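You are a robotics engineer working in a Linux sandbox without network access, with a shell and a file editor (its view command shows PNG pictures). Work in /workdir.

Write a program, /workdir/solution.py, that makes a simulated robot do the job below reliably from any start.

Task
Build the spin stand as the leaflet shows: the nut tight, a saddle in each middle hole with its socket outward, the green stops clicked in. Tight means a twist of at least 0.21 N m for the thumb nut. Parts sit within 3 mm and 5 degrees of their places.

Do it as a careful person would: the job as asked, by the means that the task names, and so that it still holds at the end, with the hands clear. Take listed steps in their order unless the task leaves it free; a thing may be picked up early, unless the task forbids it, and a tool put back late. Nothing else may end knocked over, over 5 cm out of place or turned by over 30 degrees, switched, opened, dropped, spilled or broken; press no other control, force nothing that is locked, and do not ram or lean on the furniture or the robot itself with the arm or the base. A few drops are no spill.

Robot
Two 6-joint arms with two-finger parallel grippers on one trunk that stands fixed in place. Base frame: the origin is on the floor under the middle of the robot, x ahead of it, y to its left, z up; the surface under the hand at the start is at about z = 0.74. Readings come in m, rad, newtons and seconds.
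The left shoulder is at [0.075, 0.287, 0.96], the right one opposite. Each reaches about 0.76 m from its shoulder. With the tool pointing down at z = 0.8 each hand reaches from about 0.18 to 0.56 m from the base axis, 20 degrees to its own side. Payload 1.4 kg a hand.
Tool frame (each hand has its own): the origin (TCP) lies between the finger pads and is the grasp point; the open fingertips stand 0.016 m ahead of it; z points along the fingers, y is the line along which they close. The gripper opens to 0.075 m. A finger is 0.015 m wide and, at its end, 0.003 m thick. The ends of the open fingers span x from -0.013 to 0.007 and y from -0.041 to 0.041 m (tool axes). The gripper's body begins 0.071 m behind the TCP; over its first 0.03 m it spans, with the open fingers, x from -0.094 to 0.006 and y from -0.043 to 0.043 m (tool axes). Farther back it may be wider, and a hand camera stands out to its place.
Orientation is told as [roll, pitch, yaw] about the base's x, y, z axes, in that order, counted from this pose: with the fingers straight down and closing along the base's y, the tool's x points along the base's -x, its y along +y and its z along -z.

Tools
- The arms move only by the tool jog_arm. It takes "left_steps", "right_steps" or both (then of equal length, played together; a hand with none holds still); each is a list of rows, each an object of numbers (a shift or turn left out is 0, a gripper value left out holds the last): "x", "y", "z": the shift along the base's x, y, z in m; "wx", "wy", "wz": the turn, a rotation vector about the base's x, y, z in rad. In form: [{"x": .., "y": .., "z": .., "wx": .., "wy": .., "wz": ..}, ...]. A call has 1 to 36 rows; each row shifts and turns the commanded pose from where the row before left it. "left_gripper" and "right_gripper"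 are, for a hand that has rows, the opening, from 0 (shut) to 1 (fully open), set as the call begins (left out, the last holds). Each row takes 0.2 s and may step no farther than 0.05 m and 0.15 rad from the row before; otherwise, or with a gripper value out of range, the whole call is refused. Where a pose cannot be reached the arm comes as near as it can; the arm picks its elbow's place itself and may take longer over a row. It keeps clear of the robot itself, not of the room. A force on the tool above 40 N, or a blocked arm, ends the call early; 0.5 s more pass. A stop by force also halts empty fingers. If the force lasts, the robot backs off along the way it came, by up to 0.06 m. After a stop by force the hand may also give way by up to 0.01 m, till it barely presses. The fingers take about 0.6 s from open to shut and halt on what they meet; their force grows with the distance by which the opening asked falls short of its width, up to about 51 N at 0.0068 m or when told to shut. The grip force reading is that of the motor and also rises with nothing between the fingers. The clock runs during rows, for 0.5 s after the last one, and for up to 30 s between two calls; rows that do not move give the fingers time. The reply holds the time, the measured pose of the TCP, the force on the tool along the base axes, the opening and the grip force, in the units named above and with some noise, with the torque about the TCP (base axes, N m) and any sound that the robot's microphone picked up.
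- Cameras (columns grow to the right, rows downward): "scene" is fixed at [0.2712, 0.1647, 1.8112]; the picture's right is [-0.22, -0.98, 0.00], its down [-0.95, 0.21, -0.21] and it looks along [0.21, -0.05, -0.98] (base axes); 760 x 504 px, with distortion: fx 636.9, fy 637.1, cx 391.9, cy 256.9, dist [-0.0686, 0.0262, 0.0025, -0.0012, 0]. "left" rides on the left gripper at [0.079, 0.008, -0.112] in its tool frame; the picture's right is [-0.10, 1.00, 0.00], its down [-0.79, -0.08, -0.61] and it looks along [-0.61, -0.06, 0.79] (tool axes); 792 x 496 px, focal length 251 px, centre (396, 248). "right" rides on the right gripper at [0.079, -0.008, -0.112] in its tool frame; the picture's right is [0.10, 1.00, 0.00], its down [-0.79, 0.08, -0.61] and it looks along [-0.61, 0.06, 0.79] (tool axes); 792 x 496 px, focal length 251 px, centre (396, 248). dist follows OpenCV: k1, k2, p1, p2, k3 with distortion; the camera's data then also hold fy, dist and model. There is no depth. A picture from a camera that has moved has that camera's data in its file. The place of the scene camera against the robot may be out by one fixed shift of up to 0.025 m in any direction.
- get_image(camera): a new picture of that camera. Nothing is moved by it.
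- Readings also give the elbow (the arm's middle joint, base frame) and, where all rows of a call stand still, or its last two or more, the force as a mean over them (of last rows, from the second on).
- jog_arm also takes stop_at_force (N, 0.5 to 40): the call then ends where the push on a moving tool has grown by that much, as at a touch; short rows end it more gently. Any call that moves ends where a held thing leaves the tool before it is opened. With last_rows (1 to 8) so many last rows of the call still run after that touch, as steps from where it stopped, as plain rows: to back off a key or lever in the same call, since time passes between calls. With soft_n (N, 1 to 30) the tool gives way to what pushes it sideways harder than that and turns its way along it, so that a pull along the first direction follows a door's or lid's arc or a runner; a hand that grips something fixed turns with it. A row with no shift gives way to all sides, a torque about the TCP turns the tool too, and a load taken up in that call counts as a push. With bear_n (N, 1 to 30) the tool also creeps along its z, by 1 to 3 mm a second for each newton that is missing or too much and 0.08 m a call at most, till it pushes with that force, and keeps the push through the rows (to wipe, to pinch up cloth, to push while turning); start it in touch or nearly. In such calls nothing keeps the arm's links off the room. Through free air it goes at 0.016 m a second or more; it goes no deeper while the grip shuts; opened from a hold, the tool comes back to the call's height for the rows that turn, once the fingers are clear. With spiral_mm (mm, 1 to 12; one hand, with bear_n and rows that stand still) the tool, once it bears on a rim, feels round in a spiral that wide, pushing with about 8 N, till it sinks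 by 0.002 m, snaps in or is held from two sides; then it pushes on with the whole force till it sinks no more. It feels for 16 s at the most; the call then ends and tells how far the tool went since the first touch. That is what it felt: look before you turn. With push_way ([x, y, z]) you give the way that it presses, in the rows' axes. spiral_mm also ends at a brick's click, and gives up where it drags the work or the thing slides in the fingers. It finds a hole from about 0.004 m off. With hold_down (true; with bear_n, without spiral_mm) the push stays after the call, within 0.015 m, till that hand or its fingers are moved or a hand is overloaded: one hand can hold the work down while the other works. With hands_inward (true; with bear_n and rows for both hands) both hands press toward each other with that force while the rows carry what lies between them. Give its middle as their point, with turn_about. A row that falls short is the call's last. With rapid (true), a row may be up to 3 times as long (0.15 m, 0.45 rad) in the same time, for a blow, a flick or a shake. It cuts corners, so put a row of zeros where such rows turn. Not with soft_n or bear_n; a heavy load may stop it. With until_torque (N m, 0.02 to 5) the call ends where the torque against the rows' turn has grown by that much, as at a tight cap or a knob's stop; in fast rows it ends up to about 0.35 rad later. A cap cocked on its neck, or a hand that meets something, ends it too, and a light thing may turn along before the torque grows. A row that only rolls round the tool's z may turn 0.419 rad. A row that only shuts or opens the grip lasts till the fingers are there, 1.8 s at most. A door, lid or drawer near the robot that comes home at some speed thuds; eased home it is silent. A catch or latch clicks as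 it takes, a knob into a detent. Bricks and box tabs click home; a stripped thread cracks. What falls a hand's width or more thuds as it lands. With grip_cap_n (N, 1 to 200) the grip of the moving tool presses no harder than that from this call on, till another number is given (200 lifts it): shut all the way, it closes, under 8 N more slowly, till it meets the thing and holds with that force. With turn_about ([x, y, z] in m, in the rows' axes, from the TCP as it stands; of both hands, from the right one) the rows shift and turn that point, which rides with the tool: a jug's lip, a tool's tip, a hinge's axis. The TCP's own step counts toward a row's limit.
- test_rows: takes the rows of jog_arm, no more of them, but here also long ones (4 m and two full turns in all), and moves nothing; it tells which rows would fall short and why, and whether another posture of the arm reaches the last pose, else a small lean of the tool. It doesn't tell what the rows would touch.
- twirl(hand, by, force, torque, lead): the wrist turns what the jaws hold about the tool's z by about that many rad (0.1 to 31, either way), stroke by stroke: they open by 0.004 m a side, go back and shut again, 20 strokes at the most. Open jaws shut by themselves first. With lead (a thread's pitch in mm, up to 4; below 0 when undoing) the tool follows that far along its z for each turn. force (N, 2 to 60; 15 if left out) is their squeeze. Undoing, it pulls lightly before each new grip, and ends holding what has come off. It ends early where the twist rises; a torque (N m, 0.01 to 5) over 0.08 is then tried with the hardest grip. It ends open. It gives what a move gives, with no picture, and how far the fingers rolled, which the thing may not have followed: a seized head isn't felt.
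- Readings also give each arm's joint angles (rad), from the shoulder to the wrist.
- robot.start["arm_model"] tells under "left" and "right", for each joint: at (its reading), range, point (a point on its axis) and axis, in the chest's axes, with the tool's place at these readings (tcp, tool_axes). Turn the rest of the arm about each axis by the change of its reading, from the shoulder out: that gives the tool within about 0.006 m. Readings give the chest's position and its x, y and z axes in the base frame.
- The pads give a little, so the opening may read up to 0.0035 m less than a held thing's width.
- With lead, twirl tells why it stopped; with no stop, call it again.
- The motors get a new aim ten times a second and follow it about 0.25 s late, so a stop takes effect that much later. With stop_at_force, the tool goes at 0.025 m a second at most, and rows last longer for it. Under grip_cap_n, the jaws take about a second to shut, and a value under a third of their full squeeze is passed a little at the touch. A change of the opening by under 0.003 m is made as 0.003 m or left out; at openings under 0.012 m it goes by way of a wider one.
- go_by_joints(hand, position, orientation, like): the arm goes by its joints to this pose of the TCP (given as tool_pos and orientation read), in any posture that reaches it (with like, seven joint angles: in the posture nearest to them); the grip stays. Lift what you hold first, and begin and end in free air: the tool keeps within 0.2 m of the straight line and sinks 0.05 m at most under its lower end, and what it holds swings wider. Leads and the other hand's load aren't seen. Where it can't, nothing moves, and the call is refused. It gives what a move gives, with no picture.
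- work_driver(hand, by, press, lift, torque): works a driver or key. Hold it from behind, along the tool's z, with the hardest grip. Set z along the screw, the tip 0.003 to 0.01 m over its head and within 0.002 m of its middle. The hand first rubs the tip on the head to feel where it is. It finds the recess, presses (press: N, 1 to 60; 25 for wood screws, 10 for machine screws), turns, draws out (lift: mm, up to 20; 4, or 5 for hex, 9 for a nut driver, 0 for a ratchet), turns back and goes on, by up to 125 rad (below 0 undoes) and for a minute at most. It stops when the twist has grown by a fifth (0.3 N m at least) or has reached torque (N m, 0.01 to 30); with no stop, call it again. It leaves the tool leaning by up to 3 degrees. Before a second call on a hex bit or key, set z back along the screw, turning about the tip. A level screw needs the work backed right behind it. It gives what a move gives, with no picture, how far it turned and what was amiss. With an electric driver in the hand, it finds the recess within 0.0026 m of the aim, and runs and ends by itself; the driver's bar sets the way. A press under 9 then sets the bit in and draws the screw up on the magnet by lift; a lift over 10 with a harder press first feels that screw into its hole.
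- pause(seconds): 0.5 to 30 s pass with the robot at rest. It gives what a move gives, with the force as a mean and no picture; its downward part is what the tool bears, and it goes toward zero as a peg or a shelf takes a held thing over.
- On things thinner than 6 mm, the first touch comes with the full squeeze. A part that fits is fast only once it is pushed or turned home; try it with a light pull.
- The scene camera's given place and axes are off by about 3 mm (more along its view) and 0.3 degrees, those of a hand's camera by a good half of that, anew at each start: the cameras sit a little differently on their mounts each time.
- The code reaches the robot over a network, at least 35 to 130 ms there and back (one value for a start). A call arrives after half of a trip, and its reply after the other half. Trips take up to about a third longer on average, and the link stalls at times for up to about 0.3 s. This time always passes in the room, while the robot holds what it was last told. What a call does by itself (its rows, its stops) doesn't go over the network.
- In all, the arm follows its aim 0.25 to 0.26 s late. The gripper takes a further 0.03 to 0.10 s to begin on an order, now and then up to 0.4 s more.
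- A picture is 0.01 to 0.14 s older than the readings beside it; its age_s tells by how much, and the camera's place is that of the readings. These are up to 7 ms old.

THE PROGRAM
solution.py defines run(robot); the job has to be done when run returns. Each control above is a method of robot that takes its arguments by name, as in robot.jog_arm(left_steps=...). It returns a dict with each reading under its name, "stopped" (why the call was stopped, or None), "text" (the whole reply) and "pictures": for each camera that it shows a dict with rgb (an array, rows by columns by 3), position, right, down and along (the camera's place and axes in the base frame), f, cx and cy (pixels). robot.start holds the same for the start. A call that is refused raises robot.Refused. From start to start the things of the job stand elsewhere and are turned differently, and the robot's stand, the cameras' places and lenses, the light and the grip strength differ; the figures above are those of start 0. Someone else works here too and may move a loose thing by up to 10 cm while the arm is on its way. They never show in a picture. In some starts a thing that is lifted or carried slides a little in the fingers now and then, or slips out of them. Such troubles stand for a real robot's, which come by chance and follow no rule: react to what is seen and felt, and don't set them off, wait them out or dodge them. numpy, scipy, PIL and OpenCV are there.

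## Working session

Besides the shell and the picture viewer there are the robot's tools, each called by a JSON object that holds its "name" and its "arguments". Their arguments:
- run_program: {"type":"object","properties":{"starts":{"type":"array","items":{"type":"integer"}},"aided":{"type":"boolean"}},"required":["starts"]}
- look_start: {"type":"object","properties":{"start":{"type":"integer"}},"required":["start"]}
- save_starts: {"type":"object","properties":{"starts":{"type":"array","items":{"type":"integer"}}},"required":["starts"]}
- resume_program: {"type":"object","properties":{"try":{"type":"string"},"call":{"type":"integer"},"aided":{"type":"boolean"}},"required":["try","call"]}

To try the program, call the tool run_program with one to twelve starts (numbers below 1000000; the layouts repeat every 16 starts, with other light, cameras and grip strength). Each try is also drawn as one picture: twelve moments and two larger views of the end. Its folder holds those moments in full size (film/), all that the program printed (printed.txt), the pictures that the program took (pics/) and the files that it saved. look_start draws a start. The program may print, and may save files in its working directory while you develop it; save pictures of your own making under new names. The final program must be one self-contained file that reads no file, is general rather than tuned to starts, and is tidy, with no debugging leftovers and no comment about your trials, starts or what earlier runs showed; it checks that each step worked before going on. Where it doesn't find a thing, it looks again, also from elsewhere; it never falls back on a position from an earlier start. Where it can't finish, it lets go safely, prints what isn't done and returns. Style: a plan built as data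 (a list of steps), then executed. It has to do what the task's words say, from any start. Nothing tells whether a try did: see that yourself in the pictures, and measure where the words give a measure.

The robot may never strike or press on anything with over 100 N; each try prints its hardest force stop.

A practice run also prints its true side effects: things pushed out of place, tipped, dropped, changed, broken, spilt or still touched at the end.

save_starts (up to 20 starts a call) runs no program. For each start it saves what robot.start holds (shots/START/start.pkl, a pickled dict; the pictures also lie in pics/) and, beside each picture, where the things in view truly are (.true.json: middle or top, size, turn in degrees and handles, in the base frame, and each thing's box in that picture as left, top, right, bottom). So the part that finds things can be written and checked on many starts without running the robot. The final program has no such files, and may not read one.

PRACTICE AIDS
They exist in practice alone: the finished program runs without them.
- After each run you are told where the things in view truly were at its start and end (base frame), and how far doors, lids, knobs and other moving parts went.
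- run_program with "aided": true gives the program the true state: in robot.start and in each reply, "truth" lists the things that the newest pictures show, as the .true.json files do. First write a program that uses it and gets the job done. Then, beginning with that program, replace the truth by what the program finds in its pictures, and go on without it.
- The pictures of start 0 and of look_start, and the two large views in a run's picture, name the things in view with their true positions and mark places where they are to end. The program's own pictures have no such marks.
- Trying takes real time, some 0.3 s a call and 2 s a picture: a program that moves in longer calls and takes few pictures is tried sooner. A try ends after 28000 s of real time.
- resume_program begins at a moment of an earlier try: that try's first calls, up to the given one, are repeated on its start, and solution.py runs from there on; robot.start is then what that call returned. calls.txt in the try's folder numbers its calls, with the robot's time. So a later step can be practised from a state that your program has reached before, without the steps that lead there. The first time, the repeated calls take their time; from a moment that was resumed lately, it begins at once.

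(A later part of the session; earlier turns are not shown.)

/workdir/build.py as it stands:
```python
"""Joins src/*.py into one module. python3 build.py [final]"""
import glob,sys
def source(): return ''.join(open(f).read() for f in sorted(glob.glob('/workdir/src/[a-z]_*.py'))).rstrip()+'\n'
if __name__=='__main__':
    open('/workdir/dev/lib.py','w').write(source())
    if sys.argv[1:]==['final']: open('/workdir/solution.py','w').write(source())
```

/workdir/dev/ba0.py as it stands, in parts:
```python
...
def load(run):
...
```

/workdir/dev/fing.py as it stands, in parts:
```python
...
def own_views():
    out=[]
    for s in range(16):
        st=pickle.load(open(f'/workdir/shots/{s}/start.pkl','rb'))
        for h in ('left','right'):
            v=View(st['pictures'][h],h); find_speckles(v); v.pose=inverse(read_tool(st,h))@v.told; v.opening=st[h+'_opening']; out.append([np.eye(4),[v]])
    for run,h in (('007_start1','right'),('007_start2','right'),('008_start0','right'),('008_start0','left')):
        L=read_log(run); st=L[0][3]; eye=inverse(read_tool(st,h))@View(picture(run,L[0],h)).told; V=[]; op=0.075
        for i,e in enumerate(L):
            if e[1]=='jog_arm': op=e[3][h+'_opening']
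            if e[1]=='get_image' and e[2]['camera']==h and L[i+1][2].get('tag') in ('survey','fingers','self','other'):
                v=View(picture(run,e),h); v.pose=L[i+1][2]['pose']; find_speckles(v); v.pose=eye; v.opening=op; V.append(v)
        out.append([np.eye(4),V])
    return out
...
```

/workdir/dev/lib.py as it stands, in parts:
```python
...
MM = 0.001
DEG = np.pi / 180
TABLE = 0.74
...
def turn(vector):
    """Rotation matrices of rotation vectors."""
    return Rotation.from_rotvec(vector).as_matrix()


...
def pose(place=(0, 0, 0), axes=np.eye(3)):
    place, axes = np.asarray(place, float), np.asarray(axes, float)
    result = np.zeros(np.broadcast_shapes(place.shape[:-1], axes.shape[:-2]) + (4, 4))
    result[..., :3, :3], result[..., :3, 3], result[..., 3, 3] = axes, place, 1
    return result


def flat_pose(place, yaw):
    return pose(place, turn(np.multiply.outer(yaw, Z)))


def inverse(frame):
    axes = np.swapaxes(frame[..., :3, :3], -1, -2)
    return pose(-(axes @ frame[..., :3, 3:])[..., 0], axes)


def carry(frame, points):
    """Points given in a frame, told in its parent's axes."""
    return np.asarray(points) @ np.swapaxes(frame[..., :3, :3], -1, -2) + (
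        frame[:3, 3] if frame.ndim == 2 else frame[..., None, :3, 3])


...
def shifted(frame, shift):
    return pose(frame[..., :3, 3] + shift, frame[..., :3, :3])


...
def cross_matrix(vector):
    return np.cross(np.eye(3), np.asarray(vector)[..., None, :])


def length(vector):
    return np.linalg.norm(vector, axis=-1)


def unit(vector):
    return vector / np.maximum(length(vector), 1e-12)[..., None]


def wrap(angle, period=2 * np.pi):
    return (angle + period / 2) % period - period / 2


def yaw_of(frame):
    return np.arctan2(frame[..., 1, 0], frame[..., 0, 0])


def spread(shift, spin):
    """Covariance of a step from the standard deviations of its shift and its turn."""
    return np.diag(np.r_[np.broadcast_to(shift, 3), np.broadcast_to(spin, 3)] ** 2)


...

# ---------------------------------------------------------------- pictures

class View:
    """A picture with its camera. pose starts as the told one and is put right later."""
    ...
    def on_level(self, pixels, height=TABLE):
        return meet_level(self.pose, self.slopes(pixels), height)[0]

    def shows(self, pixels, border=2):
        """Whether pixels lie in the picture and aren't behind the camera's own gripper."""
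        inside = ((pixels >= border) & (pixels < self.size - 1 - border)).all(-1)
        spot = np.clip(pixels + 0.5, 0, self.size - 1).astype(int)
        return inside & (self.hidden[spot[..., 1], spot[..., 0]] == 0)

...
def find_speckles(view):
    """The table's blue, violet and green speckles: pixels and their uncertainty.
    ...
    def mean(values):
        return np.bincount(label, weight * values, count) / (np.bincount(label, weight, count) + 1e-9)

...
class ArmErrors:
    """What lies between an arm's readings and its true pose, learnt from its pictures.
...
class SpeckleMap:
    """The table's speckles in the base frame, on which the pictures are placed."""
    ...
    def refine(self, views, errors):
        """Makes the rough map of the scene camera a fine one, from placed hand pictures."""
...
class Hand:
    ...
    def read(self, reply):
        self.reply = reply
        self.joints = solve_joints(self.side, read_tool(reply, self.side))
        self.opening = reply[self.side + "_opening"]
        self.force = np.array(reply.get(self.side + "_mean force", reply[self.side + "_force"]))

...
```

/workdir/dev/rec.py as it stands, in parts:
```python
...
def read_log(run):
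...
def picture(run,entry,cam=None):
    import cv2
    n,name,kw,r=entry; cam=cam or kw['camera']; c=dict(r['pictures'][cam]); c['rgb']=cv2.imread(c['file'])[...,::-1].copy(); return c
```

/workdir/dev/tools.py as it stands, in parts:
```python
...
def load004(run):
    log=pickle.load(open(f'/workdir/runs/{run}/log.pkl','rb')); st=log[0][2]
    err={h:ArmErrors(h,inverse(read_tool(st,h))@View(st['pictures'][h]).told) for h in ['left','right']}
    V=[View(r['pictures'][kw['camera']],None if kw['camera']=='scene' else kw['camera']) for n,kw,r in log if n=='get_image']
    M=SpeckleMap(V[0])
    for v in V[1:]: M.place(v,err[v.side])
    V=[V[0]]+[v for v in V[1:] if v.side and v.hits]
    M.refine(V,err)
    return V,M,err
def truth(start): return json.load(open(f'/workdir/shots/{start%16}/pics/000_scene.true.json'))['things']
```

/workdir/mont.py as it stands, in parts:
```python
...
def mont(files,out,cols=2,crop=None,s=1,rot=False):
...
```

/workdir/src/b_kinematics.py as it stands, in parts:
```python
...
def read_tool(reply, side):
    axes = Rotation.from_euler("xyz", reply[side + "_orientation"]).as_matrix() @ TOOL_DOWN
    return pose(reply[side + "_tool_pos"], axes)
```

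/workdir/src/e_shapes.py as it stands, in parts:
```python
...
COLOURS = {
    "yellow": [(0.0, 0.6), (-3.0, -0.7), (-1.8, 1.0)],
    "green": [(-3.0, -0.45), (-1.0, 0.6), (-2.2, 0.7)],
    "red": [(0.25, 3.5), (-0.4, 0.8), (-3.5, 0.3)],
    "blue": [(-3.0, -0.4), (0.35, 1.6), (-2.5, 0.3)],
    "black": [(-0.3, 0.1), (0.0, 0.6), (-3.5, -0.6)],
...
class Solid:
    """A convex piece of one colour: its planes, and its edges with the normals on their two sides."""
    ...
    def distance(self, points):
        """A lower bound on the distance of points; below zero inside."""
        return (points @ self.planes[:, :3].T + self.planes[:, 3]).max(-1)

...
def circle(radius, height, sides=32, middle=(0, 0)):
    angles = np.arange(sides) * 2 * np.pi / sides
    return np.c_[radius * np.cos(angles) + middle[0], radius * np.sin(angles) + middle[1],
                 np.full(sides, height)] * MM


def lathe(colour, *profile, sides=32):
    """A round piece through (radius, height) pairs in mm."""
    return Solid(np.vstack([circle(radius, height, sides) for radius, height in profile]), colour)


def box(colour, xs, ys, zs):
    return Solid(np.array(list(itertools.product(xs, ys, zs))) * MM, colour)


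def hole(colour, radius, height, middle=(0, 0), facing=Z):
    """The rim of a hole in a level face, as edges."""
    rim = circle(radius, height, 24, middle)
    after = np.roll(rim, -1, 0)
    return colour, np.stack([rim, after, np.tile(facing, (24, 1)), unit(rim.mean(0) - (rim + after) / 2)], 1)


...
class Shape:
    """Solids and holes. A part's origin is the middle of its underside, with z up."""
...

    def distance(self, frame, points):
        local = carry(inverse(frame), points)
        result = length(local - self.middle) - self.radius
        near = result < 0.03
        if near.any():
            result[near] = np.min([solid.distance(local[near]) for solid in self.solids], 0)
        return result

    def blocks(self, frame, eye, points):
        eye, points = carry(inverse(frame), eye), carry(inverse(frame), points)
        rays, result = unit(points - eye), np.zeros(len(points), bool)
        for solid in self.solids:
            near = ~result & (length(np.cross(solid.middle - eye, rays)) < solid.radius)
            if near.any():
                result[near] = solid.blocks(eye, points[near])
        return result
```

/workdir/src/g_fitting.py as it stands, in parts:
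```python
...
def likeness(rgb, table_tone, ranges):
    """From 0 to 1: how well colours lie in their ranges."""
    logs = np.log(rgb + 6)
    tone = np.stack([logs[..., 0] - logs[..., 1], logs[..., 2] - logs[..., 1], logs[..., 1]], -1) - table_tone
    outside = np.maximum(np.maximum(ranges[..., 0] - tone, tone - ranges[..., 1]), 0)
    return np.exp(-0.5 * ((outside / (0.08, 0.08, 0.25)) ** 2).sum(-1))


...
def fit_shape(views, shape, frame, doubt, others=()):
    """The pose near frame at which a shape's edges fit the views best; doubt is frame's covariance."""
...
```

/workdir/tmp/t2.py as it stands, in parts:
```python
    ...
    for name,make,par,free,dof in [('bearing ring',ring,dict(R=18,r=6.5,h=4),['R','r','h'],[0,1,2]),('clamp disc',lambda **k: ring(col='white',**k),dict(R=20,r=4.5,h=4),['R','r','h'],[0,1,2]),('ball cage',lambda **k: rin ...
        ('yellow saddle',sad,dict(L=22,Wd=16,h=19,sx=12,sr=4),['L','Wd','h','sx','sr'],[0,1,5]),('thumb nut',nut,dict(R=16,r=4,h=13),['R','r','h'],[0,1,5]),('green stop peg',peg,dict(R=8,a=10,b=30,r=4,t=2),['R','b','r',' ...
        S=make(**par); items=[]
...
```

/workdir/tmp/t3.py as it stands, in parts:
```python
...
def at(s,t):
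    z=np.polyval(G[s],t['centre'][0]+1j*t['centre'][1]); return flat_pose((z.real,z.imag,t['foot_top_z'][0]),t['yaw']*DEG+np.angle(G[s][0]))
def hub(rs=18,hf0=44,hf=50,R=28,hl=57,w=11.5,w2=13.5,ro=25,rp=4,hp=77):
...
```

View /workdir/tmp/a.png

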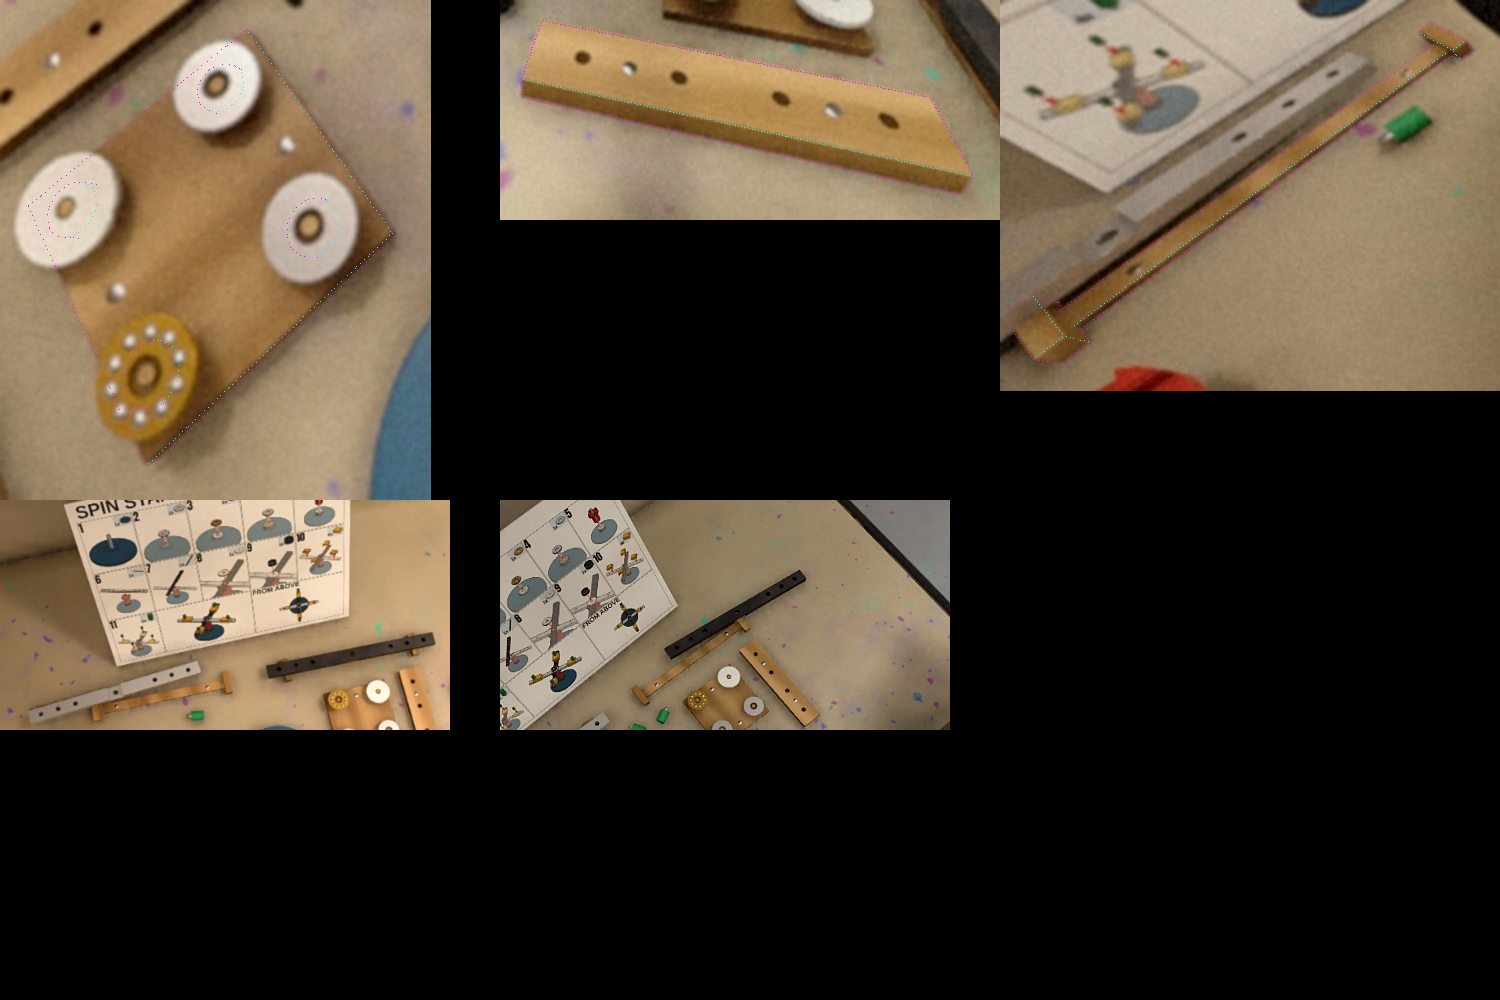

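```bash
cd /workdir; cat > src/f_parts.py <<'E'
# ---------------------------------------------------------------- the gripper (tool frame, mm)

PAD = np.array([1.0, 0, 9.5]) * MM
FINGER_END = [(7.2, 0, 13.2), (7.2, 2.15, 13.2), (5.7, 0, 14.7), (5.7, 2, 14.7), (-3.3, 0, 14.7), (-3.3, 2, 14.7),
              (-7.7, 0, 12.4), (-7.7, 2, 12.4)]
FINGER_WAIST = [(7.2, 0.7, -13.1), (7.2, 6.9, -13.1), (-29.3, 0.7, -13.1), (-29.3, 3.7, -13.1)]
FINGER_ROOT = [(7.2, 24.35, -55), (7.2, 3, -55), (-42.5, 1.9, -29.4), (-42.5, 5, -29.4), (-64.5, 3, -55),
               (-64.5, 10, -55)]


def finger_points(points, opening):
    """Points of one finger, counted from its pad, for both fingers."""
    points = np.array(points) * MM + Y * opening / 2
    return points, points * (1, -1, 1)


def gripper_shape(opening):
    """The gripper as its own camera sees it; only the fingers' outer edges are fitted."""
    fingers = [Solid(corners, "black") for piece in (FINGER_END, FINGER_ROOT)
               for corners in finger_points(piece + FINGER_WAIST, opening)]
    wide = opening / 2 / MM + 26
    shape = Shape(fingers + [box(None, (-92, 9), (-wide, wide), (-72, -54)), box(None, (-94, 6), (-46, 46), (-102, -70)),
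                             Solid(np.vstack([circle(32, z, 8, (-44, 0)) for z in (-150, -100)]))])
    x, y, z = shape.edges[:, :2].mean(1).T / MM
    keep = (z > -50) & (x > -45) & ~((x > 6) & (z < 8) & (np.abs(y) - opening / 2 / MM < 2.8))
    shape.edges, shape.ranges = shape.edges[keep], shape.ranges[keep]
    return shape


def finger_balls():
    """Balls (x, y, z, radius) that cover a finger, with more to spare away from its end."""
    balls = [(x, y, z, 0) for x, z in ((7, 14.5), (5.5, 16), (1, 16), (-3.3, 16), (-8, 13.5)) for y in (0, 2.8)]
    for z, count in ((9, 4), (4, 5), (-2, 6), (-9, 6), (-17, 6), (-27, 6), (-38, 6), (-50, 6)):
        back = np.interp(z, (-55, 13), (-65, -8))
        radius = np.interp(z, (-55, -13, 13), (9, 4, 1.5))
        for x in np.linspace(7.5 - radius / 2, back + radius / 2, count):
            balls.append((x, radius, z, radius))
            if z < -20 and x > -20:
                balls.append((x, np.interp(z, (-55, -13), (18, 4)), z, radius))
    return np.array(balls)


FINGER_BALLS = finger_balls()
BODY_BALLS = np.array([(x, y, -80, 23) for x in (-78, -54, -30, -5) for y in (-30, -10, 10, 30)]
                      + [(-44, 0, z, 40) for z in (-110, -140, -170)] + [(10, 0, -122, 12), (35, 0, -122, 12),
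                                                                        (60, 0, -122, 12), (86, -6, -121, 21),
                                                                        (86, 6, -121, 21)])
SLIDE_BALLS = np.array([(x, 16, -64, 16) for x in (-82, -62, -42, -22, -2)])


def gripper_balls(opening):
    """Middles and radii of the balls that cover the gripper."""
    moving = np.vstack([FINGER_BALLS, SLIDE_BALLS])
    middles = np.vstack([*finger_points(moving[:, :3], opening), BODY_BALLS[:, :3] * MM])
    return middles, np.r_[moving[:, 3], moving[:, 3], BODY_BALLS[:, 3]] * MM


# ---------------------------------------------------------------- the parts

@dataclass(eq=False)
class Kind:
    """A kind of part.

    poses: how it may lie over a point of the table; yaws: the turns that look different;
    twin: a pose of nearly the same outline; slack: its freedom in height and tilt as it lies.
    """
    name: str
    colour: str
    shape: Shape
    count: int = 1
    poses: tuple = (np.eye(4),)
    yaws: tuple = (0.0,)
    twin: np.ndarray = None
    slack: tuple = (0.3 * MM, 0.003)


def washer(colour, radius, top, bore, bottom=0.0, sides=32):
    return Shape([lathe(colour, (radius, bottom), (radius, top), sides=sides)], [hole(colour, bore, top)])


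def hub_shape():
    arc = [(27.8 * np.cos(angle), 27.8 * np.sin(angle)) for angle in np.linspace(24.8, 65.2, 5) * DEG]
    lug = np.array([(x, y, z) for x, y in arc + [(11.65, 11.65)] for z in (50, 56.2)]
                   + [(max(x, 13.25), max(y, 13.25), 57.8) for x, y in arc + [(0, 0)]]) * MM
    return Shape([lathe("red", (17.6, 0), (17.6, 44)), lathe("red", (27.8, 44), (27.8, 50)),
                  lathe("steel", (3.9, 50), (3.9, 76), (2.9, 77), sides=16)]
                 + [Solid(lug * (x, y, 1), "red") for x in (-1, 1) for y in (-1, 1)])


def arm_shape(colour, bridge):
    """An arm whose notch leaves a bridge between these heights."""
    return Shape([box(colour, (11.7 * end, 150 * end), (-11, 11), (0, 10)) for end in (-1, 1)]
                 + [box(colour, (-11.7, 11.7), (-11, 11), bridge)],
                 [hole(colour, 4.2, bridge[1])]
                 + [hole(colour, 3.7, 10, (x * end, 0)) for x in (70, 100, 130) for end in (-1, 1)])


def jig_shape():
    """The tray, the rack and the arms' rests, which are screwed down round the base."""
    solids = [box("wood", (5, 115), (-215, -105), (0, 8)), box("wood", (-57, 127), (-280, -244), (0, 12))]
    solids += [Solid(np.vstack([circle(radius, z, 8, (x, y)) for z in heights]))
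               for x in (25, 95) for y in (-125, -195) for radius, heights in ((12, (8, 18)), (4, (18, 23)))]
    for side in (-1, 1):
        solids.append(box("wood", (162, 178), (59 * side, 277 * side), (0, 4)))
        solids += [box("wood", (150, 190), (y * side - 6, y * side + 6), (0, 12)) for y in (53, 283)]
    return Shape(solids)


def raised(height):
    return pose(Z * height * MM)


def steps_of(degrees, span):
    return tuple(np.arange(0, span, degrees) * DEG)


HALF_TURN = flat_pose((0, 0, 0), np.pi)
ON_TRAY = (raised(18), raised(0))
ON_RESTS = dict(poses=(raised(6),), yaws=steps_of(3, 180), slack=(6 * MM, 0.04))
SADDLE_LEG = 9.5

BASE = Kind("base", "blue", Shape([
    lathe("blue", (73.5, 0), (74.66, 2.55), (74.66, 14.5), (73.06, 16.1), (30, 19), sides=64),
    lathe("blue", (30, 19), (20, 28)), lathe("steel", (6, 28), (6, 82.5), (4.4, 84.1), sides=20)]))
JIG = Kind("jig", "wood", jig_shape(), yaws=steps_of(3, 360))
LEAFLET = Kind("leaflet", "white", Shape([Solid(np.array(
    [(x + thick, y, x) for x in (0, 210) for y in (-210, 210) for thick in (0, 2)]) * MM, "white")]),
    yaws=tuple(np.arange(-30, 31, 4) * DEG), slack=(1 * MM, 0.01))
RING = Kind("bearing ring", "steel", washer("steel", 17.6, 4.5, 6.4), 2, ON_TRAY)
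CAGE = Kind("ball cage", "brass", Shape([lathe("brass", (18.1, 2), (18.1, 4)), lathe(None, (13, 0), (13, 2), sides=8)],
                                        [hole("brass", 6.4, 4)]), 1, ON_TRAY)
DISC = Kind("clamp disc", "white", washer("white", 20, 3.8, 4.2), 1, ON_TRAY)
HUB = Kind("red hub", "red", hub_shape(), twin=flat_pose((0, 0, 0), 45 * DEG))
SILVER_ARM = Kind("silver arm", "steel", arm_shape("steel", (0, 5)), **ON_RESTS)
BLACK_ARM = Kind("black arm", "black", arm_shape("black", (5, 10)), **ON_RESTS)
NUT = Kind("thumb nut", "black", washer("black", 15.5, 12.5, 4.1))
SADDLE = Kind("saddle", "yellow", Shape(
    [box("yellow", (-21.85, 21.85), (-15.9, 15.9), (SADDLE_LEG, 18.7))]
    + [box("yellow", (-21.85, 21.85), (11.7 * side, 15.9 * side), (0, SADDLE_LEG)) for side in (-1, 1)],
    [hole("yellow", 3.9, 18.7, (13, 0))]), 4, yaws=steps_of(10, 180), twin=HALF_TURN)
PEG = Kind("green stop", "green", Shape([lathe("green", (7.9, 8.2), (7.9, 29.3), sides=20),
                                         lathe("steel", (2.2, 0), (3.55, 1.4), (3.55, 8.2), sides=16)]), 4,
           (pose((-18.75 * MM, 0, 7.9 * MM), turn(Y * np.pi / 2)),), steps_of(15, 180),
           pose((0, 0, 37.5 * MM), turn(Y * np.pi)))
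KINDS = (BASE, JIG, LEAFLET, HUB, SILVER_ARM, BLACK_ARM, DISC, RING, CAGE, NUT, SADDLE, PEG)


@dataclass(eq=False)
class Thing:
    kind: Kind
    frame: np.ndarray
    mounted: bool = False

    @property
    def place(self):
        return self.frame[:3, 3]

    @property
    def middle(self):
        return carry(self.frame, self.kind.shape.middle)


E
cat > src/g_search.py <<'E'
# ---------------------------------------------------------------- finding things on the table

CELL = 2 * MM
CORNER = np.array([0.19, -0.64])
CELLS = (360, 640)


def colour_map(views, colour, height):
    """Seen from above, how much the plane at this height has a colour, over all the views."""
    grid = np.stack(np.meshgrid(*(np.arange(1.5, count, 4) for count in CELLS), indexing="ij"), -1) * CELL + CORNER
    points = np.concatenate([grid, np.full(grid.shape[:2] + (1,), height)], -1)
    total, weights = np.zeros((2,) + CELLS, np.float32)
    for view in views:
        rays = points - view.place
        sharpness = (-rays[..., 2] * view.focal[0] / length(rays) ** 2 / 1000) ** 2 * (rays @ view.pose[:3, 2] > 0.04)
        pixels = cv2.resize(view.pixels(points).astype(np.float32), CELLS[::-1])
        weight = cv2.resize(sharpness.astype(np.float32), CELLS[::-1]) * cv2.remap(
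            (view.hidden == 0).astype(np.uint8), pixels, None, cv2.INTER_NEAREST)
        seen = weight > 0.01
        rgb = cv2.remap(view.rgb, pixels, None, cv2.INTER_LINEAR)[seen].astype(np.float32)
        total[seen] += weight[seen] * likeness(rgb, view.table_tone, np.array(COLOURS[colour]))
        weights += weight
    return total / (weights + 0.03)


def stencil(outlines):
    """Weights that add up what lies within convex outlines and take off what lies round them."""
    half = int(max(np.abs(outline).max() for outline in outlines) / CELL) + 6
    inside = np.zeros((2 * half + 1, 2 * half + 1), np.uint8)
    for outline in outlines:
        corners = np.rint((outline[:, ::-1] / CELL + half) * 16).astype(np.int32)
        cv2.fillConvexPoly(inside, cv2.convexHull(corners), 1, shift=4)
    near, far = (cv2.dilate(inside, cv2.getStructuringElement(cv2.MORPH_ELLIPSE, (size, size))) for size in (3, 11))
    return (inside / inside.sum() - (far - near) / (far - near).sum()).astype(np.float32)


def likely_frames(views, kind, lying):
    """Poses at which patches of the kind's colour and footprint lie, with their scores."""
    pieces = [carry(lying, solid.corners) for solid in kind.shape.solids if solid.colour == kind.colour]
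    height = np.max([piece[:, 2].max() - min(0.3 * np.ptp(piece[:, 2]), 8 * MM) for piece in pieces])
    if kind is LEAFLET:
        pieces, height = [np.minimum(pieces[0], (0.03, 1, 0))], 0
    colours = colour_map(views, kind.colour, TABLE + height)
    best, yaws = np.zeros((2,) + CELLS, np.float32)
    for yaw in kind.yaws:
        weights = stencil([carry(flat_pose((0, 0, 0), yaw), piece)[:, :2] for piece in pieces])
        score = cv2.filter2D(colours, -1, weights, borderType=cv2.BORDER_CONSTANT)
        yaws[score > best], best = yaw, np.maximum(best, score)
    peaks = np.argwhere((best >= cv2.dilate(best, np.ones((13, 13), np.uint8))) & (best > 0.08))
    return [(best[tuple(peak)], flat_pose(np.r_[peak * CELL + CORNER, TABLE], yaws[tuple(peak)]) @ lying)
            for peak in peaks]


def best_views(views, shape, frame, count=3):
    """The views that show most of a shape, and largest."""
    points = carry(frame, shape.edges[::max(1, len(shape.edges) // 40), 0])

    def worth(view):
        ahead = (points - view.place) @ view.pose[:3, 2] > 0.03
        return (view.shows(view.pixels(points)) * ahead * view.focal[0] / length(points - view.place)).mean()

    return sorted(views, key=worth, reverse=True)[:count]


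def lying_doubt(kind, frame, shift, spin):
    """The covariance of a thing that may have slid and turned on the table about its middle."""
    lever = np.eye(6)
    lever[:3, 3:] = cross_matrix(frame[:3, :3] @ kind.shape.middle)
    height, tilt = kind.slack
    return lever @ spread((shift, shift, height), (tilt, tilt, spin)) @ lever.T


def fit_lying(views, kind, frame, others, shift, spin, twins=True):
    """The best fit of a thing that lies near frame, or near the twin of that pose."""
    starts = [frame] + ([frame @ kind.twin] if twins and kind.twin is not None else [])
    return max((fit_shape(views, kind.shape, start, lying_doubt(kind, start, shift, spin), others) for start in starts),
               key=lambda fit: fit.quality)


def overlap(kind, frame, others):
    """Whether a thing at frame would stand inside one of the others."""
    points = carry(frame, [solid.middle for solid in kind.shape.solids if solid.colour == kind.colour])
    return any(shape.distance(where, points).min() < 2 * MM for shape, where in others)


def search(views, kind, count, others):
    """Up to count things of a kind that aren't among the others, which are (shape, frame) pairs."""
    others, fits = list(others), []
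    apart = [other for other in others if other[0] not in (JIG.shape, LEAFLET.shape)]
    guesses = sorted((guess for lying in kind.poses for guess in likely_frames(views, kind, lying)),
                     key=lambda guess: -guess[0])
    guesses = [guess for guess in guesses if kind is JIG or not overlap(kind, guess[1], apart)]
    for score, frame in guesses[:(count + 2) * len(kind.poses)]:
        if score < 0.3 * guesses[0][0]:
            break
        chosen = best_views(views, kind.shape, frame)
        spin = 0.2 if len(kind.yaws) == 1 else kind.yaws[1] - kind.yaws[0]
        fit = fit_lying(chosen, kind, frame, others, 25 * MM if kind is LEAFLET else 3 * MM, spin)
        fit = fit_lying(chosen, kind, fit.frame, others, 1.5 * MM, spin / 2)
        fits.append((fit.quality * score ** 0.3, fit))
    found = []
    for _, fit in sorted(fits, key=lambda pair: -pair[0]):
        if fit.quality > 0.2 and len(found) < count and not overlap(kind, fit.frame, [(kind.shape, old.frame) for old in found]):
            found.append(fit)
    return found


E
mv src/g_fitting.py src/g_a.tmp; mv src/g_a.tmp src/g_fitting.py
python3 - <<'E'
s=open('/workdir/src/e_shapes.py').read()
a=s.index("    def distance(self, frame, points):")
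s=s[:a]+'''    def distance(self, frame, points):
        """A lower bound on the distance of points, exact enough within 5 cm."""
        local = carry(inverse(frame), points)
        result = np.maximum(self.corners.min(0) - local, local - self.corners.max(0)).max(-1)
        near = result < 0.05
        if near.any():
            result[near] = np.min([solid.distance(local[near]) for solid in self.solids], 0)
        return result

    def blocks(self, frame, eye, points):
        eye, points = carry(inverse(frame), eye), carry(inverse(frame), points)
        rays, result = unit(points - eye), np.zeros(len(points), bool)
        for solid in self.solids:
            way = solid.middle - eye
            near = ~result & (way @ way - (rays @ way) ** 2 < solid.radius ** 2)
            if near.any():
                result[near] = solid.blocks(eye, points[near])
        return result


'''
open('/workdir/src/e_shapes.py','w').write(s)
s=open('/workdir/src/g_fitting.py').read()
s=s.replace('''    logs = np.log(rgb + 6)
    tone = np.stack([logs[..., 0] - logs[..., 1], logs[..., 2] - logs[..., 1], logs[..., 1]], -1) - table_tone
    outside = np.maximum(np.maximum(ranges[..., 0] - tone, tone - ranges[..., 1]), 0)
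    return np.exp(-0.5 * ((outside / (0.08, 0.08, 0.25)) ** 2).sum(-1))''','''    red, green, blue = np.moveaxis(np.log(rgb + 6), -1, 0)
    limits, total = (ranges + table_tone[:, None]).astype(np.float32), 0
    for index, (tone, ease) in enumerate(((red - green, 0.08), (blue - green, 0.08), (green, 0.25))):
        total = total + ((tone - np.clip(tone, limits[..., index, 0], limits[..., index, 1])) / ease) ** 2
    return np.exp(-0.5 * total)''')
open('/workdir/src/g_fitting.py','w').write(s)
E
python3 build.py
cat > dev/det.py <<'E'
from tools import *
from rec import *
def mask(view,shape,tool):
    for solid in shape.solids:
        cv2.fillConvexPoly(view.hidden,cv2.convexHull(np.clip(view.pixels(carry(tool,solid.corners)),-3000,3000).astype(np.int32)),1)
    view.hidden=cv2.dilate(view.hidden,np.ones((7,7),np.uint8))
def survey(run):
    L=read_log(run); st=L[0][3]
    err={h:ArmErrors(h,inverse(read_tool(st,h))@View(picture(run,L[0],h)).told) for h in ['left','right']}
    P=[e for e in L if e[1]=='get_image'][:11]
    V=[View(picture(run,e),None if e[2]['camera']=='scene' else e[2]['camera']) for e in P]
    M=SpeckleMap(V[0]); G=gripper_shape(0.075)
    for v in V[1:]: mask(v,G,v.told@inverse(err[v.side].eye)); M.place(v,err[v.side])
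    M.refine(V,err); return V,M,err
NAMES={'saddle':'yellow saddle','green stop':'green stop peg'}
def report(found,start):
    T=truth(start)
    for k,fits in found:
        s=f'{k.name:13}'
        for f in fits:
            c=carry(f.frame,k.shape.middle); C=[t for t in T if t['name']==NAMES.get(k.name,k.name)]
            if C:
                t=min(C,key=lambda t:length(t['centre']-c)); yaw=np.arctan2(f.frame[1,2],f.frame[0,2]) if k is PEG else yaw_of(f.frame)
                s+=f" q{f.quality:.2f} d{((c-t['centre'])*1e3).round().astype(int)} y{wrap(yaw-t['yaw']*DEG)/DEG:.0f}"
            else: s+=f' q{f.quality:.2f} {f.frame[:3,3].round(4)} y{yaw_of(f.frame)/DEG:.1f}'
        print(s+(' MISSING' if len(fits)<k.count else ''))
if __name__=='__main__':
    for run in sys.argv[1:]:
        V,M,err=survey(run); others=[]; found=[]; t0=time.process_time()
        for k in KINDS:
            f=search(V,k,k.count,others); others+=[(k.shape,x.frame) for x in f]; found.append((k,f)); print(round(time.process_time()-t0,1),end=' ')
        print(); report(found,int(run.split('start')[1]))
E
cd dev; python3 det.py 007_start1 008_start0
```

```text
0.3 3.5 4.3 4.6 6.2 7.9 8.6 9.4 10.2 10.6 11.7 12.4 
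base          q0.58 [0.462  0.1585 0.7399] y-2.0
jig           q0.50 [0.4628 0.1569 0.7399] y-0.4
leaflet       q0.44 [0.715  0.1215 0.7456] y2.2
red hub       q0.68 d[4 0 1] y-90
silver arm    q0.62 d[ 7 -1  0] y-180
black arm     q0.76 d[ 4 -3  1] y179
clamp disc    q0.80 d[ 4 -4  0] y90
bearing ring  q0.64 d[ 3 -3  1] y87 q0.61 d[ 4 -3  1] y90
ball cage     q0.70 d[  22 -139  -19] y86
thumb nut     q0.64 d[ 3 -4  0] y9
saddle        q0.83 d[ 6 -1  1] y-1 q0.78 d[5 0 1] y0 q0.76 d[6 1 1] y-0 q0.59 d[ 2 -2  1] y0
green stop    q0.79 d[ 5 -4  0] y180 q0.70 d[ 2 -3  0] y-180 q0.67 d[ 4 -5  0] y-177 q0.67 d[ 4 -1  0] y-180
0.3 3.7 4.6 5.5 6.7 7.9 8.7 9.4 10.0 10.3 11.4 12.5 
base          q0.48 [0.455  0.0585 0.7398] y0.5
jig           q0.46 [0.4556 0.0573 0.7403] y-0.0
leaflet       q0.24 [0.929  0.0834 0.7451] y-0.5
red hub       q0.54 d[-2  1  0] y180
silver arm    q0.52 d[-1  0  0] y0
black arm     q0.70 d[-2 -3  0] y-180
clamp disc    q0.68 d[-2 -3  0] y92
bearing ring  q0.62 d[-3 -2  1] y84 q0.59 d[-3 -3  1] y104
ball cage     q0.49 d[  16 -142  -19] y90
thumb nut     q0.71 d[-3 -3  0] y-59
saddle        q0.74 d[-2  2  0] y-0 q0.73 d[-4  0  1] y-0 q0.72 d[-3  0  1] y-0 q0.56 d[-4 -2  1] y0
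green stop    q0.74 d[-3 -4  0] y180 q0.68 d[-3 -4  0] y179 q0.67 d[-3 -1  0] y-180 q0.65 d[-2  0 -1] y-180
```

```bash
cd /workdir/dev; cat > tones.py <<'E'
from det import *
import collections
R=collections.defaultdict(list)
def tone(v,P):
    px=v.pixels(P); ok=v.shows(px)
    if not ok.any(): return np.zeros((0,3))
    c=cv2.remap(v.rgb,px[ok][None].astype(np.float32),None,cv2.INTER_LINEAR)[0].astype(float); l=np.log(c+6)
    return np.c_[l[:,0]-l[:,1],l[:,2]-l[:,1],l[:,1]]-v.table_tone
for s in range(16):
    st=pickle.load(open(f'/workdir/shots/{s}/start.pkl','rb')); v=View(st['pictures']['scene']); find_speckles(v); T=truth(s)
    B=[t for t in T if 'box' in t and t['name'] in('yellow saddle','green stop peg','clamp disc','bearing ring','ball cage')]
    d=np.median([np.array(t['centre'])-v.on_level(np.array([[t['box'][0]+t['box'][2]-1,t['box'][1]+t['box'][3]-1]])/2,t['centre'][2]+0.013)[0] for t in B],0); v.pose=shifted(v.pose,(d[0],d[1],-0.013))
    for t in T:
        if 'box' not in t: continue
        c=np.array(t['centre']); c[2]=t['foot_top_z'][1]; n=t['name']
        if (t['box'][2]-t['box'][0])*(t['box'][3]-t['box'][1])<0.6*(t['size'][0]*t['size'][1]*600**2): continue
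        if 'arm' in n: P=c+np.outer([-0.115,-0.085,-0.05,0.05,0.085,0.115],[np.cos(t['yaw']*DEG),np.sin(t['yaw']*DEG),0])
        elif 'hub' in n: P=c+circle(20,-25,8)
        elif 'peg' in n or 'saddle' in n: P=c+circle(2,0,4)
        else: P=c+circle(10 if 'nut' in n else 15 if 'cage' in n else 12,0,8)
        R[n].append(np.median(tone(v,P),0))
        if 'cage' in n:
            b=c-(0.095,-0.125,0.018); R['tray'].append(np.median(tone(v,b+np.array([(0.06,-0.16,0),(0.06,-0.13,0),(0.06,-0.19,0)])),0)); R['rack'].append(np.median(tone(v,b+np.array([(0.035,-0.262,0.004),(0.08,-0.272,0.004),(0,-0.252,0.004)])),0))
    R['tabletone'].append(v.table_tone)
for n,L in R.items():
    L=np.array(L); print(f'{n:15}',len(L),' '.join(str(np.percentile(L[:,i],[0,15,50,85,100]).round(2)) for i in range(3)))
V,M,err=survey('008_start0')
mont([(255*colour_map(V,c,TABLE+h)[::-1,::-1,None].repeat(3,2)).astype(np.uint8) for c,h in (('brass',0.022),('wood',0.008),('white',0.0),('black',0.01))],'/workdir/tmp/a.png',2)
E
python3 tones.py
```

```text
bearing ring    18 [-0.1  -0.1  -0.09 -0.07 -0.04] [0.14 0.17 0.18 0.21 0.22] [-0.1   0.09  0.13  0.18  0.51]
ball cage       9 [0.12 0.13 0.14 0.17 0.17] [-0.75 -0.67 -0.59 -0.47 -0.43] [-0.33 -0.31 -0.29 -0.23  0.05]
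tray            9 [0.14 0.15 0.16 0.17 0.2 ] [-0.38 -0.32 -0.27 -0.24 -0.21] [-0.28 -0.16 -0.12 -0.09 -0.  ]
rack            9 [0.08 0.15 0.16 0.16 0.19] [-0.34 -0.31 -0.28 -0.24 -0.11] [-1.12 -0.32 -0.09 -0.07 -0.04]
red hub         10 [0.03 1.18 1.31 1.37 1.38] [-0.24 -0.16 -0.11 -0.04  0.15] [-1.94 -1.65 -1.42 -1.22 -0.98]
silver arm      16 [-0.08 -0.07 -0.07 -0.06 -0.04] [0.11 0.14 0.16 0.19 0.2 ] [-0.38 -0.03  0.01  0.09  0.17]
black arm       16 [-0.07 -0.05 -0.04 -0.02 -0.01] [0.08 0.12 0.15 0.16 0.17] [-1.42 -1.24 -1.16 -1.05 -0.91]
clamp disc      9 [-0.16 -0.12 -0.1  -0.09 -0.09] [0.15 0.16 0.17 0.18 0.18] [0.37 0.38 0.41 0.48 0.51]
yellow saddle   54 [-0.07  0.08  0.12  0.15  0.21] [-1.95 -1.76 -1.56 -1.07  0.22] [-1.26 -0.15  0.15  0.22  0.32]
green stop peg  60 [-1.36 -1.24 -1.14 -1.01 -0.46] [-0.53 -0.42 -0.37 -0.34 -0.08] [-0.32 -0.17 -0.07  0.04  0.12]
tabletone       16 [0.08 0.12 0.15 0.19 0.21] [-0.34 -0.31 -0.25 -0.22 -0.19] [4.8  4.84 4.96 5.12 5.19]
thumb nut       11 [-0.09 -0.08 -0.06 -0.04 -0.03] [0.14 0.16 0.17 0.18 0.18] [-1.57 -1.18 -0.89 -0.64 -0.56]
```

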